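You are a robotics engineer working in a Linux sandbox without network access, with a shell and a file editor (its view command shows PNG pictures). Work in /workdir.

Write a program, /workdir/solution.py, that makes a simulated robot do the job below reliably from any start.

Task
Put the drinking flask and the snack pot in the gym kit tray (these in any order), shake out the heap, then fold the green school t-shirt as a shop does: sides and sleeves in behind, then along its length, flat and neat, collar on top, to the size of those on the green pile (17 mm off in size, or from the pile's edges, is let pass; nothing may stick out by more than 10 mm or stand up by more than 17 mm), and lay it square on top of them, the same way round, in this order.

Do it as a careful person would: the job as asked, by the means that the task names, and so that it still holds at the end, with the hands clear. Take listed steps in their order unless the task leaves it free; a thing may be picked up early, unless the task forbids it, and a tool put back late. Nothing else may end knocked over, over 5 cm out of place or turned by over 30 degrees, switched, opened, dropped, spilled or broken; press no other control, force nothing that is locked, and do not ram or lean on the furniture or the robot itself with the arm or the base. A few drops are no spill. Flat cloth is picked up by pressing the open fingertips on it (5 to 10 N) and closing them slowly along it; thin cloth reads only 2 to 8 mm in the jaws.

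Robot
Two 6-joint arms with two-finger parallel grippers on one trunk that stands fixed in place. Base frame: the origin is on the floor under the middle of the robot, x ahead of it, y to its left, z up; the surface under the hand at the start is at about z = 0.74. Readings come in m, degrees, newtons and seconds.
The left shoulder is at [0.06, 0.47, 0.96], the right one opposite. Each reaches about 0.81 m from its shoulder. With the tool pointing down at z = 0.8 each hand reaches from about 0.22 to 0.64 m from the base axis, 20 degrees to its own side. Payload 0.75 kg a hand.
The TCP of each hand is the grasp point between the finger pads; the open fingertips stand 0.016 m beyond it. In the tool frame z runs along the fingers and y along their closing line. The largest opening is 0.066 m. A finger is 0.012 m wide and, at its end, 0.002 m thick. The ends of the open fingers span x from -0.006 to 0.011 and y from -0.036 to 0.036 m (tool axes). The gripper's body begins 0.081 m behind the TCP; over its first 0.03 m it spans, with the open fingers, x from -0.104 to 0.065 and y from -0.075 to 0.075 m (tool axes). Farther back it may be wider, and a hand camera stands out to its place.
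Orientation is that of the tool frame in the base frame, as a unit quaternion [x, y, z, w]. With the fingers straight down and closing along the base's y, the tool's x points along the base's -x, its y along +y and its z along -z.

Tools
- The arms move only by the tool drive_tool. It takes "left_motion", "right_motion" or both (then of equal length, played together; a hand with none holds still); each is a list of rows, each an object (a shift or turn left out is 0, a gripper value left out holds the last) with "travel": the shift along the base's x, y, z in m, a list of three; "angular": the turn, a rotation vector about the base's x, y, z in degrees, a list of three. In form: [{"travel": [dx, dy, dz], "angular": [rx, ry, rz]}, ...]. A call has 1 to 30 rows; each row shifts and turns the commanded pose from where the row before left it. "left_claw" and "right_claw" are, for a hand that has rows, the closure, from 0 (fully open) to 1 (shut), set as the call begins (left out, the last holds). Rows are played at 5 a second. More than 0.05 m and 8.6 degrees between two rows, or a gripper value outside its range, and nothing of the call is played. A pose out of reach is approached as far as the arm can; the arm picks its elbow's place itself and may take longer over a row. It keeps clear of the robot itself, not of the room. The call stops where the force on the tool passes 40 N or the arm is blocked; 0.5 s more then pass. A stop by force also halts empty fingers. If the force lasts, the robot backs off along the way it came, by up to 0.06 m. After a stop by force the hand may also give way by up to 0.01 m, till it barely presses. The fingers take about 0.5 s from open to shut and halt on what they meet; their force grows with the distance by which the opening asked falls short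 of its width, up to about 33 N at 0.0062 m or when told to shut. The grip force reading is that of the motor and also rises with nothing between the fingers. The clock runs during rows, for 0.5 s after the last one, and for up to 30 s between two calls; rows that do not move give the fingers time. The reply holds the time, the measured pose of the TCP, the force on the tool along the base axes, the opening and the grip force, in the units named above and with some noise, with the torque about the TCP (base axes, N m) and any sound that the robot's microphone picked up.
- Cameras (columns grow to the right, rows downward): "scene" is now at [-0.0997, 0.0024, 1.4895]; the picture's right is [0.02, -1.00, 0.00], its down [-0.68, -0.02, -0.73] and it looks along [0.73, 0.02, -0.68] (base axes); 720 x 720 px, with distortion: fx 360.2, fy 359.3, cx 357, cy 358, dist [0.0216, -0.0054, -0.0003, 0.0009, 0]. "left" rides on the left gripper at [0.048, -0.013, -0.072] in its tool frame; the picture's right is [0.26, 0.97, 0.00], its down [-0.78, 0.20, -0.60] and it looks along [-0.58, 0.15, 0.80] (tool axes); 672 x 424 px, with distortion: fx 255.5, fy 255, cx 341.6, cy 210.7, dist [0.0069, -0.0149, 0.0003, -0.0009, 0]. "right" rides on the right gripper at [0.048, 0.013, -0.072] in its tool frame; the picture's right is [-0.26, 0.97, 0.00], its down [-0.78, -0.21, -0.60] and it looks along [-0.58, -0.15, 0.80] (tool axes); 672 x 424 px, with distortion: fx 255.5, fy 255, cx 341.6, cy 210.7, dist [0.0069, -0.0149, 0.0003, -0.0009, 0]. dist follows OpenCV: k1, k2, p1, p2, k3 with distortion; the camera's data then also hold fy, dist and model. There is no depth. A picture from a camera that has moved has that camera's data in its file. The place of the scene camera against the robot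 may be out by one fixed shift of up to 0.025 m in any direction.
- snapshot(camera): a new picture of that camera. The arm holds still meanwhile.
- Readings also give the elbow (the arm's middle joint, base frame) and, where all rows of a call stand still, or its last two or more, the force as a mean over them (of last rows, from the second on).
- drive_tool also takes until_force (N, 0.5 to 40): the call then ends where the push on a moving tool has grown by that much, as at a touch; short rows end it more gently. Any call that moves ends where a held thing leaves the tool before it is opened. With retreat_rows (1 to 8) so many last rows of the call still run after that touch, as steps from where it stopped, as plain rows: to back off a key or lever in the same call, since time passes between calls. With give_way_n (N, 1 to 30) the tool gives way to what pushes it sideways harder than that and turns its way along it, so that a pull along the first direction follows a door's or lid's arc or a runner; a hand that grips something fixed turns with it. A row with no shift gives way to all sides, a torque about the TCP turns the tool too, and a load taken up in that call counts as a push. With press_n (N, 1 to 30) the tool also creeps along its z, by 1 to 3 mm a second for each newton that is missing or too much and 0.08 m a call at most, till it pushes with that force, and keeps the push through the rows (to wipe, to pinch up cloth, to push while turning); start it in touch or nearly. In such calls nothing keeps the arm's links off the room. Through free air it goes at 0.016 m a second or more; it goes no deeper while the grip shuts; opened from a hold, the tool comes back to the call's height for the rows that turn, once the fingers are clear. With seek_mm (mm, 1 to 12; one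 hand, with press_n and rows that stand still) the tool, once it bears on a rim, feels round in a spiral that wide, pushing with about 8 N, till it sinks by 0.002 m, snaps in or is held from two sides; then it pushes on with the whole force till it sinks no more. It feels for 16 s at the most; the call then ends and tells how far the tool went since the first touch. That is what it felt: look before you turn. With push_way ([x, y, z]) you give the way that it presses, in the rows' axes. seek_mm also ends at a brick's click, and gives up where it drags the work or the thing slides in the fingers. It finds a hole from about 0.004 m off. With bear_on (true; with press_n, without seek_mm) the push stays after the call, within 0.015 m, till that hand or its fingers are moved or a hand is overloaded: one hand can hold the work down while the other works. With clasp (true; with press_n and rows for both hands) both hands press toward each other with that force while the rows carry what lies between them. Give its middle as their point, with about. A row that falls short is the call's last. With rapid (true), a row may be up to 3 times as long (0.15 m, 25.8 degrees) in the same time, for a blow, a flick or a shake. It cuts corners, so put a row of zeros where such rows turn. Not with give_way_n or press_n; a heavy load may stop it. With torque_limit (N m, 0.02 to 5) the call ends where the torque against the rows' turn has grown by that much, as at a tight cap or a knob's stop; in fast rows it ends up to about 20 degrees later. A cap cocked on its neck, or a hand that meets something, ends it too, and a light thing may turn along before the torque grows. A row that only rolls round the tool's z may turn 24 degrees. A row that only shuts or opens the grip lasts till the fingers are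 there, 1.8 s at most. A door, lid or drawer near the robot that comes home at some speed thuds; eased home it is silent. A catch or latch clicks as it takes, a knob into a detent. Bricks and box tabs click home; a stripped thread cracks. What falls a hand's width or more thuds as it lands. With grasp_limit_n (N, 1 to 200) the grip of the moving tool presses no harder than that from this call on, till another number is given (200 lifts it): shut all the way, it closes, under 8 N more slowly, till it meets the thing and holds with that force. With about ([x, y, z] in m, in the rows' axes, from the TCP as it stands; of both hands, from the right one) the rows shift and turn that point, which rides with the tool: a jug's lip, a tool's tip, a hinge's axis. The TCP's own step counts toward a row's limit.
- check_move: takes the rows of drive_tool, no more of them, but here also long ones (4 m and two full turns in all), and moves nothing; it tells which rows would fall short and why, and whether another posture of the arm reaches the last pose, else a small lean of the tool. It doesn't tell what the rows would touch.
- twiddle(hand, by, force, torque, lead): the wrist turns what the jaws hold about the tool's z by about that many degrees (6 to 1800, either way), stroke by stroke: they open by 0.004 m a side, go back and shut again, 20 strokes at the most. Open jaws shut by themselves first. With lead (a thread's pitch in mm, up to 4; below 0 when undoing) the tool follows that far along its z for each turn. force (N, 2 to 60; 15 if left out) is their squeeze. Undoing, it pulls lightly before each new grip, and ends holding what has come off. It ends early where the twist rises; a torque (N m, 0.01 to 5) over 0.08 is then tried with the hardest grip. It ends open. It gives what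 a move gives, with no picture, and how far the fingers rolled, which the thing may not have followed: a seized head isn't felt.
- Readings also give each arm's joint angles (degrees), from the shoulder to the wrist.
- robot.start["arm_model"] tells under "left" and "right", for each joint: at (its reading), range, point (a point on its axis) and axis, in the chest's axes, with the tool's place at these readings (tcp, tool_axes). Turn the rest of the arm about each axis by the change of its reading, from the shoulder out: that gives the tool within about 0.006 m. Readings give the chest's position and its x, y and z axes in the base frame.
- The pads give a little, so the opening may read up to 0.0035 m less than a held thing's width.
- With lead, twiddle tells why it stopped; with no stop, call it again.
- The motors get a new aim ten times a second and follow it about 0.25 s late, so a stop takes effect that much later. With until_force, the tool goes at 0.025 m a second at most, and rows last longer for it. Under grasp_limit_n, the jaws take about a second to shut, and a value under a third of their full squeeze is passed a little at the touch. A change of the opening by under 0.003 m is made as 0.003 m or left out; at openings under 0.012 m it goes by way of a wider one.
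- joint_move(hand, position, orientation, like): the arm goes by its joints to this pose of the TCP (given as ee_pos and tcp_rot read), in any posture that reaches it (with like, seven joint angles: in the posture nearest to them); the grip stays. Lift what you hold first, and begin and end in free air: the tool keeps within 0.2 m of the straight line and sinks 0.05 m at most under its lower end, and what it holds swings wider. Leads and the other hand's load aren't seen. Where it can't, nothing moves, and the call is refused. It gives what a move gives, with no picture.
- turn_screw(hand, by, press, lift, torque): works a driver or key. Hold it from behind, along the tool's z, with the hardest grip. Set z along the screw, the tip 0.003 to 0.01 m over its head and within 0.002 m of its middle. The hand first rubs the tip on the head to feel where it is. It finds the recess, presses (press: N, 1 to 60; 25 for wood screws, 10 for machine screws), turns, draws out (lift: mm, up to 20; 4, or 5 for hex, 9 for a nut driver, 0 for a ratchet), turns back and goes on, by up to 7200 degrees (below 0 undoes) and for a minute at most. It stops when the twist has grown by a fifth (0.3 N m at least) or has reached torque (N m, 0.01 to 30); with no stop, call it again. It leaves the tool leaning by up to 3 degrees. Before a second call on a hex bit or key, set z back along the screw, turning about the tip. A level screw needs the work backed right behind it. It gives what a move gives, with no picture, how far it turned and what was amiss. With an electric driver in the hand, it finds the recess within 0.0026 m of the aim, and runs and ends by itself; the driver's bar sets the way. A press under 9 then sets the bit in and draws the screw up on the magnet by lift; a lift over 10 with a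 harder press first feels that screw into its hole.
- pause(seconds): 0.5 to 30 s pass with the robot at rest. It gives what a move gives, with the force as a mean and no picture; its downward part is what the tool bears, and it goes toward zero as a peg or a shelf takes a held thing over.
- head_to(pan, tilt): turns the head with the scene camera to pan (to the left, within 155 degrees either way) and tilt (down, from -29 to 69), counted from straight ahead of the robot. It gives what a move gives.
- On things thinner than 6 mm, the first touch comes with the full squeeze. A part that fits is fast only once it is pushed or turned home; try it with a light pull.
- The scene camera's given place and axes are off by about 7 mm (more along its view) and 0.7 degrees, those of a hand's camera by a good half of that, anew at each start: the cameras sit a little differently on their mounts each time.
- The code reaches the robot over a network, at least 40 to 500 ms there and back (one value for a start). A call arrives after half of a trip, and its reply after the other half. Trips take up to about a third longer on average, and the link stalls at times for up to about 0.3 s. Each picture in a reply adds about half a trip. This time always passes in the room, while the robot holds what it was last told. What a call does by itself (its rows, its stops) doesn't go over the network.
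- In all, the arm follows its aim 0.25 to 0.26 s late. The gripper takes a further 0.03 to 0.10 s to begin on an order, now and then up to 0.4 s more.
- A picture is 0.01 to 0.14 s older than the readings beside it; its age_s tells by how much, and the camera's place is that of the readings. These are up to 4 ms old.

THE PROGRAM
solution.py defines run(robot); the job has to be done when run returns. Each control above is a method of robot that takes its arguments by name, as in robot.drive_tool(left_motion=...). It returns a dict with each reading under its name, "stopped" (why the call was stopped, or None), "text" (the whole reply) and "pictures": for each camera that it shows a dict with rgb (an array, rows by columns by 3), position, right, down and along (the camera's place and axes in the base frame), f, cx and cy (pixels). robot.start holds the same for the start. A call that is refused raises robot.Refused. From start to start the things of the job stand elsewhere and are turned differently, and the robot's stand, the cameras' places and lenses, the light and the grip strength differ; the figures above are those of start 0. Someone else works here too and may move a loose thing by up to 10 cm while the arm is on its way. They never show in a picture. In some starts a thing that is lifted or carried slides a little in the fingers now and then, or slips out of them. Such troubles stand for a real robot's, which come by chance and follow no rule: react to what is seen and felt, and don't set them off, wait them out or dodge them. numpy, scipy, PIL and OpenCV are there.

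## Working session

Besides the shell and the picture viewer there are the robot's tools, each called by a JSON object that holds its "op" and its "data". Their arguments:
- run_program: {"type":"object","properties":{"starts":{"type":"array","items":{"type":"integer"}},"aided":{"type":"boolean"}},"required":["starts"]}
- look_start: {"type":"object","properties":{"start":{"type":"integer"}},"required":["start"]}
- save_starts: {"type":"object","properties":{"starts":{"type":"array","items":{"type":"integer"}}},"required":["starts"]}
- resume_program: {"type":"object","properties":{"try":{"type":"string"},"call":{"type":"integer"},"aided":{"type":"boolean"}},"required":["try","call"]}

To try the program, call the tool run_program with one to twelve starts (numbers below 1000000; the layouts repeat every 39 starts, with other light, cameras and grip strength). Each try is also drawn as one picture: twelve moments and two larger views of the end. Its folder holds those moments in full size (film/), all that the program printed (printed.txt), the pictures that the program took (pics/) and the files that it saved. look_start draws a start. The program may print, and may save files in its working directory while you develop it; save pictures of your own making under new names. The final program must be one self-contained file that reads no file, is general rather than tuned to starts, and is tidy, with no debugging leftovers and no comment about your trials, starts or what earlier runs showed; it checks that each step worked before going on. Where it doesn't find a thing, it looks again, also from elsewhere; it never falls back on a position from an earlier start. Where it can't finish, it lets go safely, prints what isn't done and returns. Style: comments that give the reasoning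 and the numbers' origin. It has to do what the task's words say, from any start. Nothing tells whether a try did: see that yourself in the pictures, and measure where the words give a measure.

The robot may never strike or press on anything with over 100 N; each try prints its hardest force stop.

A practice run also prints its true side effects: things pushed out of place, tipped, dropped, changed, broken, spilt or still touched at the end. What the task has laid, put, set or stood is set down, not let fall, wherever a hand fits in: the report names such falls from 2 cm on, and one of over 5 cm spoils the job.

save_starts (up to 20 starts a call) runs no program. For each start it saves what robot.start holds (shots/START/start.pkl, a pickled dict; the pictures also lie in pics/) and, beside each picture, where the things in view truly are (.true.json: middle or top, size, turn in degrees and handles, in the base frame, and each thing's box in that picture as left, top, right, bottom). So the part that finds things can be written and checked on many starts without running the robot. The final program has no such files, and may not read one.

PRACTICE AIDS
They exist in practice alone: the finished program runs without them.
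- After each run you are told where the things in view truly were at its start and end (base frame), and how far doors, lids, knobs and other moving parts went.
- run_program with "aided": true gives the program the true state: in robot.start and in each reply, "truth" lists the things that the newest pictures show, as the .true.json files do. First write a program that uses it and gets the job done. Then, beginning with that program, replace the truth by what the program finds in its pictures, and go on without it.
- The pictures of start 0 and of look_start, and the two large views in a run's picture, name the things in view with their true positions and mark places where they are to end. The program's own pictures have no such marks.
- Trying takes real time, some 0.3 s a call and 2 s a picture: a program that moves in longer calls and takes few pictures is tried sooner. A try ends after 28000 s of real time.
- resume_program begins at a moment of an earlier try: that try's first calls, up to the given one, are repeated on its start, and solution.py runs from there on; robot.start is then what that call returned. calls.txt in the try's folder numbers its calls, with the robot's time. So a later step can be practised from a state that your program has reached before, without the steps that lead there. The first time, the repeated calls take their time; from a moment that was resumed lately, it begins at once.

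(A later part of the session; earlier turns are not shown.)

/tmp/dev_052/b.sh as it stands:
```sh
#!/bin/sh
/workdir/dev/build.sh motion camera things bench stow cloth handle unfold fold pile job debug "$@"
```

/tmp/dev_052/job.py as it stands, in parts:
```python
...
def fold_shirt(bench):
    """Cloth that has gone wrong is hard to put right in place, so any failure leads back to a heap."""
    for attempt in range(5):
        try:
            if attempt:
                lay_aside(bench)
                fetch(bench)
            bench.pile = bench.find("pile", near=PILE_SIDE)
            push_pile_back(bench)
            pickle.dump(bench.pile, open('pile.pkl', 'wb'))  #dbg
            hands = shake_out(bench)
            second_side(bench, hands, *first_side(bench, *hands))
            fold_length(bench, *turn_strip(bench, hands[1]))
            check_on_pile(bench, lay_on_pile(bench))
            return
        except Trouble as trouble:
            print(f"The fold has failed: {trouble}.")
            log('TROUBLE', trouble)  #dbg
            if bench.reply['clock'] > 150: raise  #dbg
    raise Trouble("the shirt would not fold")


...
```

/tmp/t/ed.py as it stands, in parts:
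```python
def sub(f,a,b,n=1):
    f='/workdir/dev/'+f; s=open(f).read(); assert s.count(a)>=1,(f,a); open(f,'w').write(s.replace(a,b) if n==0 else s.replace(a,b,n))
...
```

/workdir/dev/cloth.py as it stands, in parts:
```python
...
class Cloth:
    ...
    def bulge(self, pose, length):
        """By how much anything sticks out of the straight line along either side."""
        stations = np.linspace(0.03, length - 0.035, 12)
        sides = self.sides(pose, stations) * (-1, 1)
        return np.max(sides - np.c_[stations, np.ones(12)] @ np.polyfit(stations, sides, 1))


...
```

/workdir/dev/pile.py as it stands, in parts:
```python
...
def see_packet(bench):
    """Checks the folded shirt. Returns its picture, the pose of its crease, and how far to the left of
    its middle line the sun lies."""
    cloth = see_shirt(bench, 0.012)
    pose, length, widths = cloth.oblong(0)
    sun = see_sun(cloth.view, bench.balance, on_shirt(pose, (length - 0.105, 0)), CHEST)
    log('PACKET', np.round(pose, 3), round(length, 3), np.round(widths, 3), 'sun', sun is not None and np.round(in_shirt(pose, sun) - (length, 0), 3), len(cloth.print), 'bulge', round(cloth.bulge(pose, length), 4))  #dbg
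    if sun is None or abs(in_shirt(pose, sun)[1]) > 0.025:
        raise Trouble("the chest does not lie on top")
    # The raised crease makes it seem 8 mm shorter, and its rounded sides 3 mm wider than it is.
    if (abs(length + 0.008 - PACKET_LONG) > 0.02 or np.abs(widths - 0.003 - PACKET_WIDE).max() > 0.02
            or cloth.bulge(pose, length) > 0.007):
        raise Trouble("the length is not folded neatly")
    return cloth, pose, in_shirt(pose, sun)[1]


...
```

View /tmp/p.png

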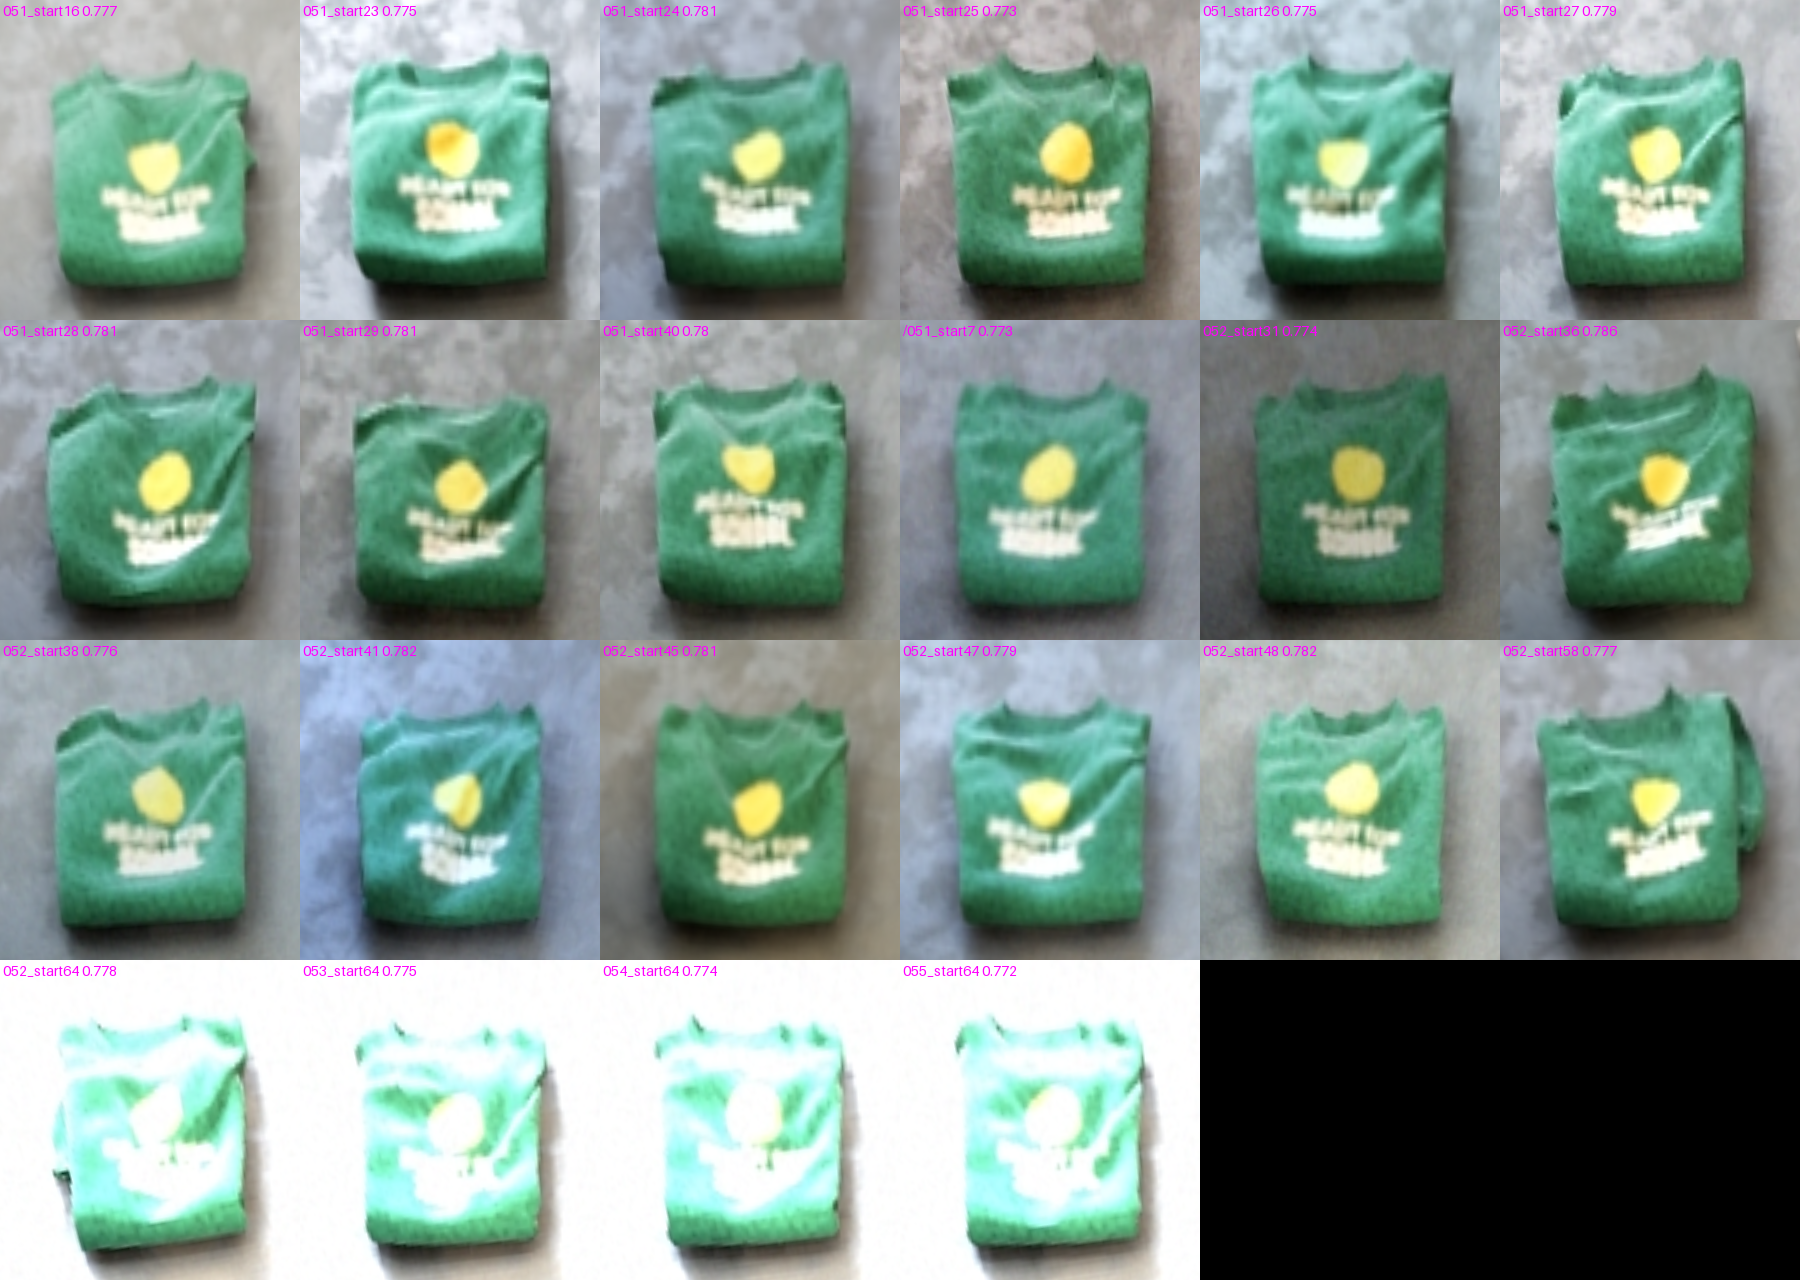

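```bash
cd /workdir/dev; python3 - <<'E'
exec(open('/tmp/t/ed.py').read())
sub('cloth.py','''        """By how much anything sticks out of the straight line along either side."""''','''        """By how much anything sticks out of the straight line along either side, short of the shoulders."""''')
sub('cloth.py','''        return np.max(sides - np.c_[stations, np.ones(12)] @ np.polyfit(stations, sides, 1))''','''        return np.max((sides - np.c_[stations, np.ones(12)] @ np.polyfit(stations, sides, 1))[:-2])''')
sub('pile.py','''    # The raised crease makes it seem 8 mm shorter, and its rounded sides 3 mm wider than it is.
''','''    # The raised crease makes it seem 8 mm shorter, and its rounded sides 3 mm wider than it is.
    # A sleeve that sticks out by 10 mm bulges by half of that from the line fitted through it.
''')
sub('pile.py','cloth.bulge(pose, length) > 0.007','cloth.bulge(pose, length) > 0.005')
sub('job.py',"> 150: raise","> 260: raise")
E
./b.sh m1; cd /tmp/t; python3 dry7.py | grep '^ok\|^TRB\|^ERR' | cut -c1-130; cat dry2.py | head -40; ls /tmp/t
```

```text
ok  (1, (0.675, 0.035, 180)) t=38 0s
ok  (1, (0.655, 0.02, 186)) t=36 0s
TRB (1, (0.69, 0.058, 174)) the right hand cannot reach [ 0.671 -0.023  0.765] ['<lambda>', 'strip', 'fold_length', 'follow', 'car
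TRB (1, (0.69, 0.058, 187)) the right hand cannot reach [ 0.688 -0.015  0.765] ['<lambda>', 'strip', 'fold_length', 'follow', 'car
ok  (1, (0.66, 0.002, 173)) t=36 0s
TRB (1, (0.69, 0.09, 190)) the right hand cannot reach [0.667 0.006 0.79 ] ['<lambda>', 'strip', 'fold_length', 'follow', 'carry']
ok  (1, (0.6, -0.06, 165)) t=48 0s
ok  (-1, (0.675, 0.035, 180)) t=37 0s
ok  (-1, (0.655, 0.02, 186)) t=35 0s
TRB (-1, (0.69, 0.058, 174)) the right hand cannot reach [ 0.671 -0.023  0.765] ['<lambda>', 'strip', 'fold_length', 'follow', 'ca
TRB (-1, (0.69, 0.058, 187)) the right hand cannot reach [ 0.688 -0.015  0.765] ['<lambda>', 'strip', 'fold_length', 'follow', 'ca
ok  (-1, (0.66, 0.002, 173)) t=35 0s
TRB (-1, (0.69, 0.09, 190)) the right hand cannot reach [0.667 0.006 0.79 ] ['<lambda>', 'strip', 'fold_length', 'follow', 'carry'
ok  (-1, (0.6, -0.06, 165)) t=47 0s
ok  (0.38, -0.31, 0, 0) met -0.212 left 0.000  t=61 0s
ok  (0.38, -0.31, 0, 0, 'short') met -0.229 left 0.017  t=61 0s
ok  (0.392, -0.332, 6, 8) met -0.214 left -0.001  t=62 0s
ok  (0.392, -0.332, 6, 8, 'short') met -0.221 left 0.016  t=73 0s
ok  (0.392, -0.332, -5, -8) met -0.210 left 0.001  t=62 0s
ok  (0.392, -0.332, -5, -8, 'short') met -0.227 left 0.009  t=75 0s
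ok  (0.367, -0.295, 6, 8) met -0.214 left -0.001  t=60 0s
ok  (0.367, -0.295, 6, 8, 'short') met -0.221 left 0.016  t=72 0s
ok  (0.367, -0.332, -5, -8) met -0.210 left 0.001  t=62 0s
ok  (0.367, -0.332, -5, -8, 'short') met -0.227 left 0.009  t=75 1s
ok  (0.367, -0.295, -5, 0) met -0.212 left -0.000  t=60 0s
ok  (0.367, -0.295, -5, 0, 'short') met -0.229 left 0.017  t=60 1s
ok  (0.4, -0.4, 0, 0) met -0.212 left 0.000  t=64 0s
ok  (0.4, -0.4, 0, 0, 'short') met -0.229 left 0.017  t=63 1s
TRB (0.45, -0.3, 0, 0) no smooth way for the wrist ['<lambda>', 'endgame', 'lay_on_pile', 'follow', 'carry']
TRB (0.45, -0.3, 0, 0, 'short') the left hand cannot reach [ 0.488 -0.183  0.833] ['<lambda>', 'endgame', 'lay_on_pile', 'follow',
ok  (0.34, -0.25, 10, 0) met -0.212 left 0.000  t=60 0s
ok  (0.34, -0.25, 10, 0, 'short') met -0.229 left 0.017  t=59 1s
ok  (0.42, 0.06, -9) met -0.212 left 0.000  t=61 1s
ok  (0.42, 0.01, 9) met -0.212 left 0.000  t=60 1s
ok  (0.47, 0.06, 9) met -0.212 left 0.000  t=62 1s
ok  (0.47, 0.01, -9) met -0.212 left 0.000  t=61 1s
exec(open('/tmp/t/dry.py').read())
import itertools, time, traceback
S_=solution
def fresh(pile=(0.38,-0.31,0)):
    F=fake.Fake(); b=Bench(F); b.calibrate(); b.park(); b.pile=np.array(pile,float); return b
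def rect(pose,L,W): return on_shirt(np.array(pose,float),[(0,W/2),(L,W/2),(L,-W/2),(0,-W/2)])
def attempt(name,f):
    t=time.time()
    try: r=f(); print('ok ',name,r if r is not None else '','%.0fs'%(time.time()-t))
    except Trouble as e: print('TRB',name,e, [x.name for x in traceback.extract_tb(e.__traceback__)][1:6])
    except Exception as e: print('ERR',name); traceback.print_exc()
def endgame(pile,packet=(0.50,0.0,180)):
    b=fresh(pile); state={'p':np.array(pile,float)}
    S_.see_shirt=lambda bench,h=0: synth(rect(packet,0.232,0.195))
    pp=S_._pp if hasattr(S_,'_pp') else S_.push_pile; S_._pp=pp
    def push(bench,aside): pp(bench,aside); state['p']=state['p']+np.r_[way(state['p'][2]+90)*aside,0]
    S_.push_pile=push
    b.find=lambda *a,**k: state['p'].copy()
    S_.locate=lambda *a:(state['p'].copy(),0.8)
    S_.see_hanging=lambda bench,drops,sh,v=None:np.array([0.6 if drops[0]<0.1 else 0])
    S_.see_pile=lambda bench:(None,state['p'][:2].copy())
    c0=b.reply['clock']
    draw_pile_near(b); d=b.pile_drawn; lay_on_pile(b); push_pile_back(b)
    return 'drawn %.3f left %.3f  t=%.0f'%(d,b.pile_drawn,b.reply['clock']-c0)
if __name__=='__main__':
    for x,y,yaw in [(0.38,-0.31,0),(0.392,-0.332,6),(0.392,-0.332,-5),(0.367,-0.295,6),(0.367,-0.332,-5),(0.367,-0.295,-5),(0.392,-0.295,6),(0.40,-0.40,0),(0.45,-0.3,0),(0.33,-0.25,10)]:
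        attempt((x,y,yaw),lambda:endgame((x,y,yaw)))
    for pk in [(0.47,0.03,172),(0.47,-0.03,188),(0.53,0.03,188),(0.53,-0.03,172)]:
        attempt(pk,lambda:endgame((0.38,-0.31,0),pk))
a1.py
a2.py
a3.py
a4.py
all.py
allp.py
bulge.py
chk.py
close.py
close2.py
crop.py
d1.py
d11.py
d12.py
d13.py
d14.py
d15.py
d16.py
d17.py
d2.py
d3.py
d4.py
d5.py
dry.log
dry.py
dry2.py
dry3.py
dry4.py
dry5.py
dry6.py
dry7.py
e.py
e38.py
e40.py
e41.py
e50.py
e52.py
e52b.py
ed.py
edges.py
eg.py
ends.py
endv.py
expo.py
face.py
fin.py
h2.py
hang.py
hv.py
hv2.py
hv3.py
ik.py
lastv.py
lock
oldends.py
pics
pics.pkl
pile.py
prt.py
ps.py
r1.py
reach.py
replay.py
rr.py
s44.py
s44b.py
sag.py
sc.py
sc2.py
seen.pkl
seq.py
sides.py
st.py
states.pkl
sun.py
sun2.py
sunocc.py
t1.py
tv.py
zs.py
```

```bash
cd /workdir/dev; sed -n '/^def take/,/^def set_down/p' stow.py
```

```text
def take(bench, hand, name, pose):
    """Grips the thing and returns its pose and the tray's, or None. Someone may move them meanwhile, so
    the head looks again when the hand is above the thing, and the hand's camera just before the grip."""
    width, grip_height, top, _, _ = STOWED[name]
    doubted = False
    for attempt in range(5):
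        yaw = outwards(hand, pose) if name == "flask" else pose[2]
        turn = within_reach(hand, at(pose, 0.06), tool(yaw, STOW_LEAN))
        if turn is None:
            raise Trouble(f"the {name} is out of reach")
        along, across = turn.apply(UP), turn.apply((0, 1, 0))
        tip = at(pose, BOARD + grip_height) + along * TCP_TO_TIP
        above = tip + along * (TABLE + OVER_ALL - tip[2]) / along[2]
        bench.go({hand: [(above, turn)]}, claw=0)
        view = bench.look()
        before, pose, tray = pose, bench.find(name, view, least=GLIMPSED), bench.find("tray", view)
        if (np.linalg.norm(pose[:2] - before[:2]) > 0.012 or not np.allclose(bench.aim[hand][0], above)
                or name == "pot" and abs(wrap(pose[2] - yaw, 180)) > 10):
            continue
        close = tip + along * (TABLE + BOARD + top + 0.018 - tip[2]) / along[2] + np.r_[pose[:2] - before[:2], 0]
        if bench.move({hand: [(close - bench.lag(hand) * (1, 1, 0), None)]}, speed=0.15):
            return None
        seen = bench.see_from_hand(SHAPES[name][0], at(pose, BOARD + top - 0.005))
        if seen is None:
            return None
        apart = turned(seen - pose[:2], -yaw)
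        log('APART', name, np.round(apart, 4))  #dbg
        if doubted or np.all(np.abs(apart) < (0.02, 0.015)):
            break
        doubted = True
    else:
        return None
    # The fingers pass the thing by 8 mm a side. Across them both cameras are good to 4 mm; along them
    # the hand's is out by up to 10 mm.
    pose = np.r_[seen - turned(np.clip(apart * (1, 0.5), (-0.01, -0.004), (0.01, 0.004)), yaw), pose[2]]
    tip[:2] += pose[:2] - before[:2]
    aside = across * ((tip - bench.tip(hand)) @ across)
    stop = bench.move({hand: [(bench.aim[hand][0] + aside, None), (tip - bench.lag(hand) * (1, 1, 0), None)]}, speed=0.08)
    off = bench.tip(hand) - tip
    if stop or off[2] > 0.012 or abs(off @ across) > 0.008:       # a finger has landed on it
        return None
    bench.grip([hand], 0, rows=6)
    return (pose, tray) if abs(bench.opening(hand) - width) < 0.007 else None


def set_down(bench, hand, name, pose, tray):
```

{"op": "run_program", "data": {"starts": [24,30,32,34,36,47,58,64,49,50,52,54], "aided": true}}

```text
start 24: the program ran to its end; ended at 329 s after 183 calls; force stops 1, the hardest at 40 N; side effects: none; picture: runs/056_start24/film.png
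truly, at the start (base frame, m): drinking flask middle [0.656, -0.233, 0.797], turned -88.0 degrees; gym tray top [0.619, -0.362, 0.75], turned -88.0 degrees; snack pot middle [0.568, -0.236, 0.762], turned -88.0 degrees; green school t-shirt middle [0.46, 0.163, 0.774], its own corners (two of the hem, then the upper outer ends) [[0.467, 0.207, 0.741], [0.487, 0.157, 0.742], [0.469, 0.047, 0.741], [0.402, 0.203, 0.741]], the middle of its top edge [0.459, 0.133, 0.796], 18% lying open; folded green t-shirt middle [0.379, -0.323, 0.777], turned -87.0 degrees; folded green t-shirt middle [0.391, -0.317, 0.756], turned -89.0 degrees; pile board middle [0.479, -0.315, 0.743], turned -88.0 degrees
truly, at the end (base frame, m): drinking flask middle [0.654, -0.328, 0.801], turned -88.0 degrees; gym tray top [0.618, -0.362, 0.75], turned -88.0 degrees; snack pot middle [0.592, -0.37, 0.766], turned -85.0 degrees; green school t-shirt middle [0.448, 0.037, 0.745], its own corners (two of the hem, then the upper outer ends) [[0.566, 0.086, 0.757], [0.323, 0.246, 0.753], [0.372, -0.053, 0.743], [0.661, -0.08, 0.752]], the middle of its top edge [0.412, -0.146, 0.742], 75% lying open; folded green t-shirt middle [0.379, -0.323, 0.777], turned -87.0 degrees; folded green t-shirt middle [0.391, -0.317, 0.756], turned -89.0 degrees; pile board middle [0.479, -0.315, 0.743], turned -88.0 degrees; gym kit tray middle [0.618, -0.362, 0.761], turned -88.0 degrees
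The fold has failed: the sides are not folded in neatly.
The fold has failed: the shirt does not lie flat.
Stopped, as the shirt does not lie flat. Not done: shake out the shirt, fold it and lay it on the pile; push the pile back to its place.

start 30: the program ran to its end; ended at 268 s after 160 calls; force stops 0; side effects: none; picture: runs/056_start30/film.png
truly, at the start (base frame, m): drinking flask middle [0.654, -0.227, 0.797], turned -92.0 degrees; gym tray top [0.608, -0.353, 0.75], turned -92.0 degrees; snack pot middle [0.566, -0.225, 0.762], turned -92.0 degrees; green school t-shirt middle [0.46, 0.163, 0.774], its own corners (two of the hem, then the upper outer ends) [[0.467, 0.207, 0.741], [0.487, 0.157, 0.742], [0.469, 0.048, 0.741], [0.402, 0.203, 0.741]], the middle of its top edge [0.459, 0.133, 0.796], 18% lying open; folded green t-shirt middle [0.372, -0.298, 0.777], turned -91.0 degrees; folded green t-shirt middle [0.382, -0.296, 0.756], turned -93.0 degrees; pile board middle [0.472, -0.297, 0.743], turned -92.0 degrees; gym kit tray middle [0.608, -0.353, 0.761], turned -92.0 degrees; striped face towel middle [0.817, -0.339, 0.764], its own corners [[0.881, -0.231, 0.743], [0.812, -0.385, 0.742], [0.855, -0.449, 0.743], [0.73, -0.204, 0.746]], 28% lying open
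truly, at the end (base frame, m): drinking flask middle [0.64, -0.321, 0.801], turned -92.0 degrees; gym tray top [0.608, -0.353, 0.75], turned -92.0 degrees; snack pot middle [0.583, -0.358, 0.766], turned -91.0 degrees; green school t-shirt middle [0.363, -0.302, 0.798], its own corners (two of the hem, then the upper outer ends) [[0.465, -0.283, 0.797], [0.442, -0.324, 0.795], [0.417, -0.26, 0.804], [0.385, -0.309, 0.792]], the middle of its top edge [0.47, -0.311, 0.79], 28% lying open; folded green t-shirt middle [0.367, -0.297, 0.777], turned -92.0 degrees; folded green t-shirt middle [0.379, -0.301, 0.756], turned -94.0 degrees; pile board middle [0.472, -0.297, 0.743], turned -92.0 degrees; gym kit tray middle [0.608, -0.353, 0.761], turned -92.0 degrees
Done.

start 32: the program ran to its end; ended at 410 s after 234 calls; force stops 1, the hardest at 40 N; side effects: none; picture: runs/056_start32/film.png
truly, at the start (base frame, m): drinking flask middle [0.657, -0.247, 0.797], turned -93.0 degrees; gym tray top [0.609, -0.372, 0.75], turned -93.0 degrees; snack pot middle [0.569, -0.242, 0.762], turned -93.0 degrees; green school t-shirt middle [0.457, 0.141, 0.772], its own corners (two of the hem, then the upper outer ends) [[0.536, 0.145, 0.741], [0.464, 0.137, 0.741], [0.408, 0.239, 0.741], [0.512, 0.064, 0.741]], the middle of its top edge [0.373, 0.163, 0.745], 21% lying open; folded green t-shirt middle [0.373, -0.312, 0.777], turned -92.0 degrees; folded green t-shirt middle [0.383, -0.311, 0.756], turned -94.0 degrees; pile board middle [0.473, -0.313, 0.743], turned -93.0 degrees; gym kit tray middle [0.609, -0.372, 0.761], turned -93.0 degrees
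truly, at the end (base frame, m): drinking flask middle [0.642, -0.35, 0.801], turned -93.0 degrees; gym tray top [0.607, -0.374, 0.75], turned -92.0 degrees; snack pot middle [0.581, -0.393, 0.766], turned -93.0 degrees; green school t-shirt middle [0.354, -0.313, 0.799], its own corners (two of the hem, then the upper outer ends) [[0.427, -0.314, 0.796], [0.421, -0.349, 0.796], [0.401, -0.296, 0.796], [0.408, -0.354, 0.805]], the middle of its top edge [0.47, -0.317, 0.789], 30% lying open; folded green t-shirt middle [0.368, -0.311, 0.777], turned -95.0 degrees; folded green t-shirt middle [0.382, -0.32, 0.756], turned -96.0 degrees; pile board middle [0.473, -0.313, 0.743], turned -93.0 degrees; gym kit tray middle [0.607, -0.374, 0.761], turned -92.0 degrees
Done.

start 34: the program ran to its end; ended at 369 s after 190 calls; force stops 3, the hardest at 40 N; side effects: none; picture: runs/056_start34/film.png
truly, at the start (base frame, m): drinking flask middle [0.647, -0.221, 0.797], turned -89.0 degrees; gym tray top [0.608, -0.349, 0.75], turned -89.0 degrees; snack pot middle [0.559, -0.223, 0.762], turned -89.0 degrees; green school t-shirt middle [0.457, 0.141, 0.772], its own corners (two of the hem, then the upper outer ends) [[0.536, 0.146, 0.741], [0.464, 0.137, 0.741], [0.408, 0.239, 0.741], [0.512, 0.064, 0.741]], the middle of its top edge [0.373, 0.163, 0.745], 21% lying open; folded green t-shirt middle [0.369, -0.308, 0.777], turned -87.0 degrees; pile board middle [0.469, -0.3, 0.743], turned -89.0 degrees; folded green t-shirt middle [0.38, -0.302, 0.756], turned -90.0 degrees; gym kit tray middle [0.608, -0.349, 0.761], turned -89.0 degrees; striped face towel middle [0.817, -0.339, 0.764], its own corners [[0.881, -0.231, 0.743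], [0.812, -0.385, 0.742], [0.855, -0.449, 0.743], [0.73, -0.204, 0.746]], 28% lying open
truly, at the end (base frame, m): drinking flask middle [0.648, -0.315, 0.801], turned -89.0 degrees; gym tray top [0.609, -0.349, 0.75], turned -89.0 degrees; snack pot middle [0.587, -0.359, 0.766], turned -88.0 degrees; green school t-shirt middle [0.369, -0.306, 0.799], its own corners (two of the hem, then the upper outer ends) [[0.469, -0.276, 0.797], [0.459, -0.335, 0.793], [0.407, -0.252, 0.802], [0.376, -0.334, 0.797]], the middle of its top edge [0.476, -0.304, 0.794], 28% lying open; folded green t-shirt middle [0.377, -0.304, 0.777], turned -91.0 degrees; folded green t-shirt middle [0.387, -0.31, 0.756], turned -92.0 degrees; pile board middle [0.469, -0.3, 0.743], turned -89.0 degrees; gym kit tray middle [0.609, -0.349, 0.761], turned -89.0 degrees
Done.

start 36: the program ran to its end; ended at 414 s after 220 calls; force stops 0; side effects: none; picture: runs/056_start36/film.png
truly, at the start (base frame, m): drinking flask middle [0.647, -0.213, 0.797], turned -88.0 degrees; gym tray top [0.609, -0.341, 0.75], turned -88.0 degrees; snack pot middle [0.559, -0.215, 0.762], turned -88.0 degrees; green school t-shirt middle [0.463, 0.159, 0.772], its own corners (two of the hem, then the upper outer ends) [[0.384, 0.155, 0.741], [0.456, 0.163, 0.741], [0.512, 0.061, 0.741], [0.408, 0.236, 0.741]], the middle of its top edge [0.547, 0.137, 0.745], 20% lying open; folded green t-shirt middle [0.369, -0.301, 0.777], turned -87.0 degrees; folded green t-shirt middle [0.381, -0.295, 0.756], turned -90.0 degrees; pile board middle [0.469, -0.293, 0.743], turned -88.0 degrees; gym kit tray middle [0.609, -0.341, 0.761], turned -88.0 degrees
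truly, at the end (base frame, m): drinking flask middle [0.637, -0.317, 0.801], turned -89.0 degrees; gym tray top [0.607, -0.346, 0.75], turned -88.0 degrees; snack pot middle [0.579, -0.364, 0.766], turned -90.0 degrees; green school t-shirt middle [0.416, 0.047, 0.748], its own corners (two of the hem, then the upper outer ends) [[0.416, 0.27, 0.745], [0.544, 0.234, 0.742], [0.57, -0.042, 0.748], [0.419, -0.049, 0.746]], the middle of its top edge [0.342, -0.14, 0.744], 73% lying open; folded green t-shirt middle [0.369, -0.303, 0.777], turned -87.0 degrees; folded green t-shirt middle [0.38, -0.298, 0.756], turned -90.0 degrees; pile board middle [0.469, -0.296, 0.743], turned -89.0 degrees; gym kit tray middle [0.607, -0.346, 0.761], turned -88.0 degrees
The fold has failed: the sides are not folded in neatly.
The fold has failed: the shirt does not lie flat.
Stopped, as the shirt does not lie flat. Not done: shake out the shirt, fold it and lay it on the pile; push the pile back to its place.

start 47: the program ran to its end; ended at 363 s after 178 calls; force stops 0; side effects: none; picture: runs/056_start47/film.png
truly, at the start (base frame, m): drinking flask middle [0.653, -0.213, 0.797], turned -86.0 degrees; gym tray top [0.62, -0.343, 0.75], turned -86.0 degrees; snack pot middle [0.566, -0.219, 0.762], turned -86.0 degrees; green school t-shirt middle [0.46, 0.137, 0.774], its own corners (two of the hem, then the upper outer ends) [[0.453, 0.093, 0.741], [0.433, 0.143, 0.742], [0.451, 0.253, 0.741], [0.518, 0.097, 0.741]], the middle of its top edge [0.461, 0.167, 0.796], 18% lying open; folded green t-shirt middle [0.379, -0.312, 0.777], turned -85.0 degrees; folded green t-shirt middle [0.391, -0.304, 0.756], turned -88.0 degrees; pile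 board middle [0.479, -0.3, 0.743], turned -86.0 degrees
truly, at the end (base frame, m): drinking flask middle [0.647, -0.312, 0.801], turned -87.0 degrees; gym tray top [0.617, -0.346, 0.75], turned -84.0 degrees; snack pot middle [0.592, -0.37, 0.766], turned -85.0 degrees; green school t-shirt middle [0.376, -0.318, 0.799], its own corners (two of the hem, then the upper outer ends) [[0.44, -0.315, 0.793], [0.462, -0.387, 0.795], [0.401, -0.321, 0.793], [0.45, -0.358, 0.802]], the middle of its top edge [0.497, -0.314, 0.789], 29% lying open; folded green t-shirt middle [0.395, -0.314, 0.777], turned -89.0 degrees; folded green t-shirt middle [0.402, -0.316, 0.756], turned -92.0 degrees; pile board middle [0.479, -0.3, 0.743], turned -86.0 degrees; gym kit tray middle [0.617, -0.346, 0.761], turned -84.0 degrees
Done.

start 58: the program ran to its end; ended at 578 s after 288 calls; force stops 0; side effects: none; picture: runs/056_start58/film.png
truly, at the start (base frame, m): drinking flask middle [0.649, -0.21, 0.797], turned -86.0 degrees; gym tray top [0.616, -0.34, 0.75], turned -86.0 degrees; snack pot middle [0.561, -0.216, 0.762], turned -86.0 degrees; green school t-shirt middle [0.463, 0.159, 0.772], its own corners (two of the hem, then the upper outer ends) [[0.384, 0.155, 0.741], [0.456, 0.163, 0.741], [0.512, 0.061, 0.741], [0.408, 0.236, 0.741]], the middle of its top edge [0.547, 0.137, 0.745], 20% lying open; folded green t-shirt middle [0.375, -0.309, 0.777], turned -85.0 degrees; folded green t-shirt middle [0.387, -0.301, 0.756], turned -87.0 degrees; pile board middle [0.475, -0.297, 0.743], turned -86.0 degrees; gym kit tray middle [0.616, -0.34, 0.761], turned -86.0 degrees
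truly, at the end (base frame, m): drinking flask middle [0.649, -0.32, 0.801], turned -86.0 degrees; gym tray top [0.612, -0.345, 0.75], turned -82.0 degrees; snack pot middle [0.59, -0.377, 0.766], turned -92.0 degrees; green school t-shirt middle [0.455, 0.114, 0.747], its own corners (two of the hem, then the upper outer ends) [[0.269, 0.308, 0.744], [0.277, 0.036, 0.748], [0.521, -0.142, 0.754], [0.554, 0.317, 0.75]], the middle of its top edge [0.453, 0.092, 0.748], 57% lying open; folded green t-shirt middle [0.375, -0.309, 0.777], turned -85.0 degrees; folded green t-shirt middle [0.387, -0.301, 0.756], turned -87.0 degrees; pile board middle [0.475, -0.297, 0.743], turned -86.0 degrees; gym kit tray middle [0.612, -0.345, 0.761], turned -82.0 degrees
The fold has failed: the first side does not fold.
The fold has failed: the shirt does not fall open.
Stopped, as the shirt does not fall open. Not done: shake out the shirt, fold it and lay it on the pile; push the pile back to its place.

start 64: the program ran to its end; ended at 295 s after 161 calls; force stops 1, the hardest at 40 N; side effects: gym pile was pushed out of place; picture: runs/056_start64/film.png
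truly, at the start (base frame, m): drinking flask middle [0.66, -0.23, 0.797], turned -89.0 degrees; gym tray top [0.62, -0.358, 0.75], turned -89.0 degrees; snack pot middle [0.572, -0.231, 0.762], turned -89.0 degrees; green school t-shirt middle [0.463, 0.159, 0.772], its own corners (two of the hem, then the upper outer ends) [[0.384, 0.155, 0.741], [0.456, 0.163, 0.741], [0.512, 0.061, 0.741], [0.408, 0.236, 0.741]], the middle of its top edge [0.547, 0.137, 0.745], 20% lying open; folded green t-shirt middle [0.381, -0.315, 0.777], turned -88.0 degrees; folded green t-shirt middle [0.391, -0.31, 0.756], turned -90.0 degrees; pile board middle [0.481, -0.308, 0.743], turned -89.0 degrees; gym kit tray middle [0.62, -0.358, 0.761], turned -89.0 degrees
truly, at the end (base frame, m): drinking flask middle [0.652, -0.327, 0.801], turned -89.0 degrees; gym tray top [0.62, -0.357, 0.75], turned -89.0 degrees; snack pot middle [0.602, -0.372, 0.766], turned -87.0 degrees; green school t-shirt middle [0.369, -0.207, 0.799], its own corners (two of the hem, then the upper outer ends) [[0.447, -0.174, 0.797], [0.439, -0.208, 0.793], [0.426, -0.156, 0.806], [0.422, -0.231, 0.798]], the middle of its top edge [0.486, -0.196, 0.789], 28% lying open; folded green t-shirt middle [0.379, -0.206, 0.777], turned -90.0 degrees; pile board middle [0.481, -0.308, 0.743], turned -89.0 degrees; folded green t-shirt middle [0.395, -0.208, 0.753], turned -90.0 degrees; gym kit tray middle [0.62, -0.357, 0.761], turned -89.0 degrees
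The fold has failed: the shirt does not lie square on the pile.
Stopped, as the shirt does not lie square on the pile. Not done: shake out the shirt, fold it and lay it on the pile; push the pile back to its place.

start 49: the program ran to its end; ended at 256 s after 148 calls; force stops 1, the hardest at 40 N; side effects: none; picture: runs/056_start49/film.png
truly, at the start (base frame, m): drinking flask middle [0.659, -0.238, 0.797], turned -89.0 degrees; gym tray top [0.62, -0.366, 0.75], turned -89.0 degrees; snack pot middle [0.571, -0.24, 0.762], turned -89.0 degrees; green school t-shirt middle [0.457, 0.141, 0.772], its own corners (two of the hem, then the upper outer ends) [[0.536, 0.146, 0.741], [0.464, 0.137, 0.741], [0.408, 0.239, 0.741], [0.512, 0.064, 0.741]], the middle of its top edge [0.373, 0.163, 0.745], 21% lying open; folded green t-shirt middle [0.381, -0.325, 0.777], turned -87.0 degrees; folded green t-shirt middle [0.392, -0.319, 0.756], turned -90.0 degrees; pile board middle [0.481, -0.318, 0.743], turned -89.0 degrees; gym kit tray middle [0.62, -0.366, 0.761], turned -89.0 degrees; striped face towel middle [0.817, -0.339, 0.764], its own corners [[0.881, -0.231, 0.743], [0.812, -0.385, 0.742], [0.855, -0.449, 0.743], [0.73, -0.204, 0.746]], 28% lying open
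truly, at the end (base frame, m): drinking flask middle [0.655, -0.354, 0.801], turned -86.0 degrees; gym tray top [0.622, -0.38, 0.75], turned -85.0 degrees; snack pot middle [0.601, -0.403, 0.766], turned -85.0 degrees; green school t-shirt middle [0.379, -0.333, 0.8], its own corners (two of the hem, then the upper outer ends) [[0.47, -0.278, 0.803], [0.466, -0.352, 0.797], [0.418, -0.296, 0.811], [0.368, -0.309, 0.793]], the middle of its top edge [0.482, -0.343, 0.794], 26% lying open; folded green t-shirt middle [0.378, -0.334, 0.777], turned -97.0 degrees; folded green t-shirt middle [0.397, -0.336, 0.756], turned -96.0 degrees; pile board middle [0.482, -0.336, 0.743], turned -86.0 degrees; gym kit tray middle [0.622, -0.38, 0.761], turned -85.0 degrees
Done.

start 50: the program ran to its end; ended at 416 s after 215 calls; force stops 1, the hardest at 40 N; side effects: none; picture: runs/056_start50/film.png
truly, at the start (base frame, m): drinking flask middle [0.662, -0.244, 0.797], turned -93.0 degrees; gym tray top [0.612, -0.369, 0.75], turned -93.0 degrees; snack pot middle [0.574, -0.239, 0.762], turned -93.0 degrees; green school t-shirt middle [0.46, 0.163, 0.774], its own corners (two of the hem, then the upper outer ends) [[0.467, 0.207, 0.741], [0.487, 0.157, 0.742], [0.469, 0.047, 0.741], [0.402, 0.203, 0.741]], the middle of its top edge [0.459, 0.133, 0.796], 18% lying open; folded green t-shirt middle [0.377, -0.308, 0.777], turned -92.0 degrees; folded green t-shirt middle [0.387, -0.307, 0.756], turned -95.0 degrees; pile board middle [0.478, -0.309, 0.743], turned -93.0 degrees; gym kit tray middle [0.612, -0.369, 0.761], turned -93.0 degrees
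truly, at the end (base frame, m): drinking flask middle [0.651, -0.343, 0.801], turned -93.0 degrees; gym tray top [0.612, -0.369, 0.75], turned -93.0 degrees; snack pot middle [0.585, -0.381, 0.766], turned -93.0 degrees; green school t-shirt middle [0.362, -0.318, 0.799], its own corners (two of the hem, then the upper outer ends) [[0.439, -0.33, 0.794], [0.44, -0.347, 0.799], [0.41, -0.291, 0.796], [0.425, -0.359, 0.808]], the middle of its top edge [0.471, -0.34, 0.789], 28% lying open; folded green t-shirt middle [0.369, -0.31, 0.777], turned -97.0 degrees; folded green t-shirt middle [0.38, -0.323, 0.756], turned -98.0 degrees; pile board middle [0.478, -0.309, 0.743], turned -93.0 degrees; gym kit tray middle [0.612, -0.369, 0.761], turned -93.0 degrees
The fold has failed: a move was stopped: stopped in row 8 (right hand): the force on the tool passed its limit at 40 N (the readings are from after the stop); the commanded pose is now the measured one.
Done.

start 52: the program ran to its end; ended at 527 s after 303 calls; force stops 0; side effects: none; picture: runs/056_start52/film.png
truly, at the start (base frame, m): drinking flask middle [0.649, -0.222, 0.797], turned -88.0 degrees; gym tray top [0.612, -0.351, 0.75], turned -88.0 degrees; snack pot middle [0.561, -0.226, 0.762], turned -88.0 degrees; green school t-shirt middle [0.457, 0.141, 0.772], its own corners (two of the hem, then the upper outer ends) [[0.536, 0.145, 0.741], [0.464, 0.137, 0.741], [0.408, 0.239, 0.741], [0.512, 0.064, 0.741]], the middle of its top edge [0.373, 0.163, 0.745], 21% lying open; folded green t-shirt middle [0.372, -0.314, 0.777], turned -86.0 degrees; folded green t-shirt middle [0.384, -0.307, 0.756], turned -89.0 degrees; pile board middle [0.472, -0.305,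 0.743], turned -88.0 degrees
truly, at the end (base frame, m): drinking flask middle [0.64, -0.318, 0.801], turned -83.0 degrees; gym tray top [0.612, -0.353, 0.75], turned -88.0 degrees; snack pot middle [0.577, -0.364, 0.766], turned -90.0 degrees; green school t-shirt middle [0.376, -0.314, 0.8], its own corners (two of the hem, then the upper outer ends) [[0.474, -0.33, 0.804], [0.473, -0.354, 0.799], [0.387, -0.357, 0.797], [0.381, -0.333, 0.793]], the middle of its top edge [0.478, -0.313, 0.801], 28% lying open; folded green t-shirt middle [0.374, -0.309, 0.777], turned -94.0 degrees; folded green t-shirt middle [0.38, -0.316, 0.756], turned -95.0 degrees; pile board middle [0.472, -0.306, 0.743], turned -88.0 degrees; gym kit tray middle [0.612, -0.353, 0.761], turned -88.0 degrees
The fold has failed: the shirt does not lie flat.
Done.

start 54: the program ran to its end; ended at 269 s after 164 calls; force stops 1, the hardest at 40 N; side effects: none; picture: runs/056_start54/film.png
truly, at the start (base frame, m): drinking flask middle [0.649, -0.215, 0.797], turned -90.0 degrees; gym tray top [0.608, -0.343, 0.75], turned -90.0 degrees; snack pot middle [0.561, -0.216, 0.762], turned -90.0 degrees; green school t-shirt middle [0.46, 0.137, 0.774], its own corners (two of the hem, then the upper outer ends) [[0.453, 0.093, 0.741], [0.433, 0.143, 0.742], [0.451, 0.253, 0.741], [0.518, 0.097, 0.741]], the middle of its top edge [0.461, 0.167, 0.796], 18% lying open; folded green t-shirt middle [0.37, -0.297, 0.777], turned -88.0 degrees; folded green t-shirt middle [0.38, -0.293, 0.756], turned -91.0 degrees; pile board middle [0.47, -0.292, 0.743], turned -90.0 degrees; gym kit tray middle [0.608, -0.343, 0.761], turned -90.0 degrees
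truly, at the end (base frame, m): drinking flask middle [0.644, -0.318, 0.801], turned -90.0 degrees; gym tray top [0.608, -0.343, 0.75], turned -90.0 degrees; snack pot middle [0.586, -0.359, 0.766], turned -88.0 degrees; green school t-shirt middle [0.353, -0.31, 0.8], its own corners (two of the hem, then the upper outer ends) [[0.437, -0.319, 0.793], [0.443, -0.347, 0.802], [0.361, -0.309, 0.794], [0.398, -0.35, 0.807]], the middle of its top edge [0.455, -0.325, 0.794], 26% lying open; folded green t-shirt middle [0.375, -0.302, 0.777], turned -90.0 degrees; folded green t-shirt middle [0.385, -0.304, 0.756], turned -91.0 degrees; pile board middle [0.469, -0.292, 0.743], turned -90.0 degrees; gym kit tray middle [0.608, -0.343, 0.761], turned -90.0 degrees
Done.
```

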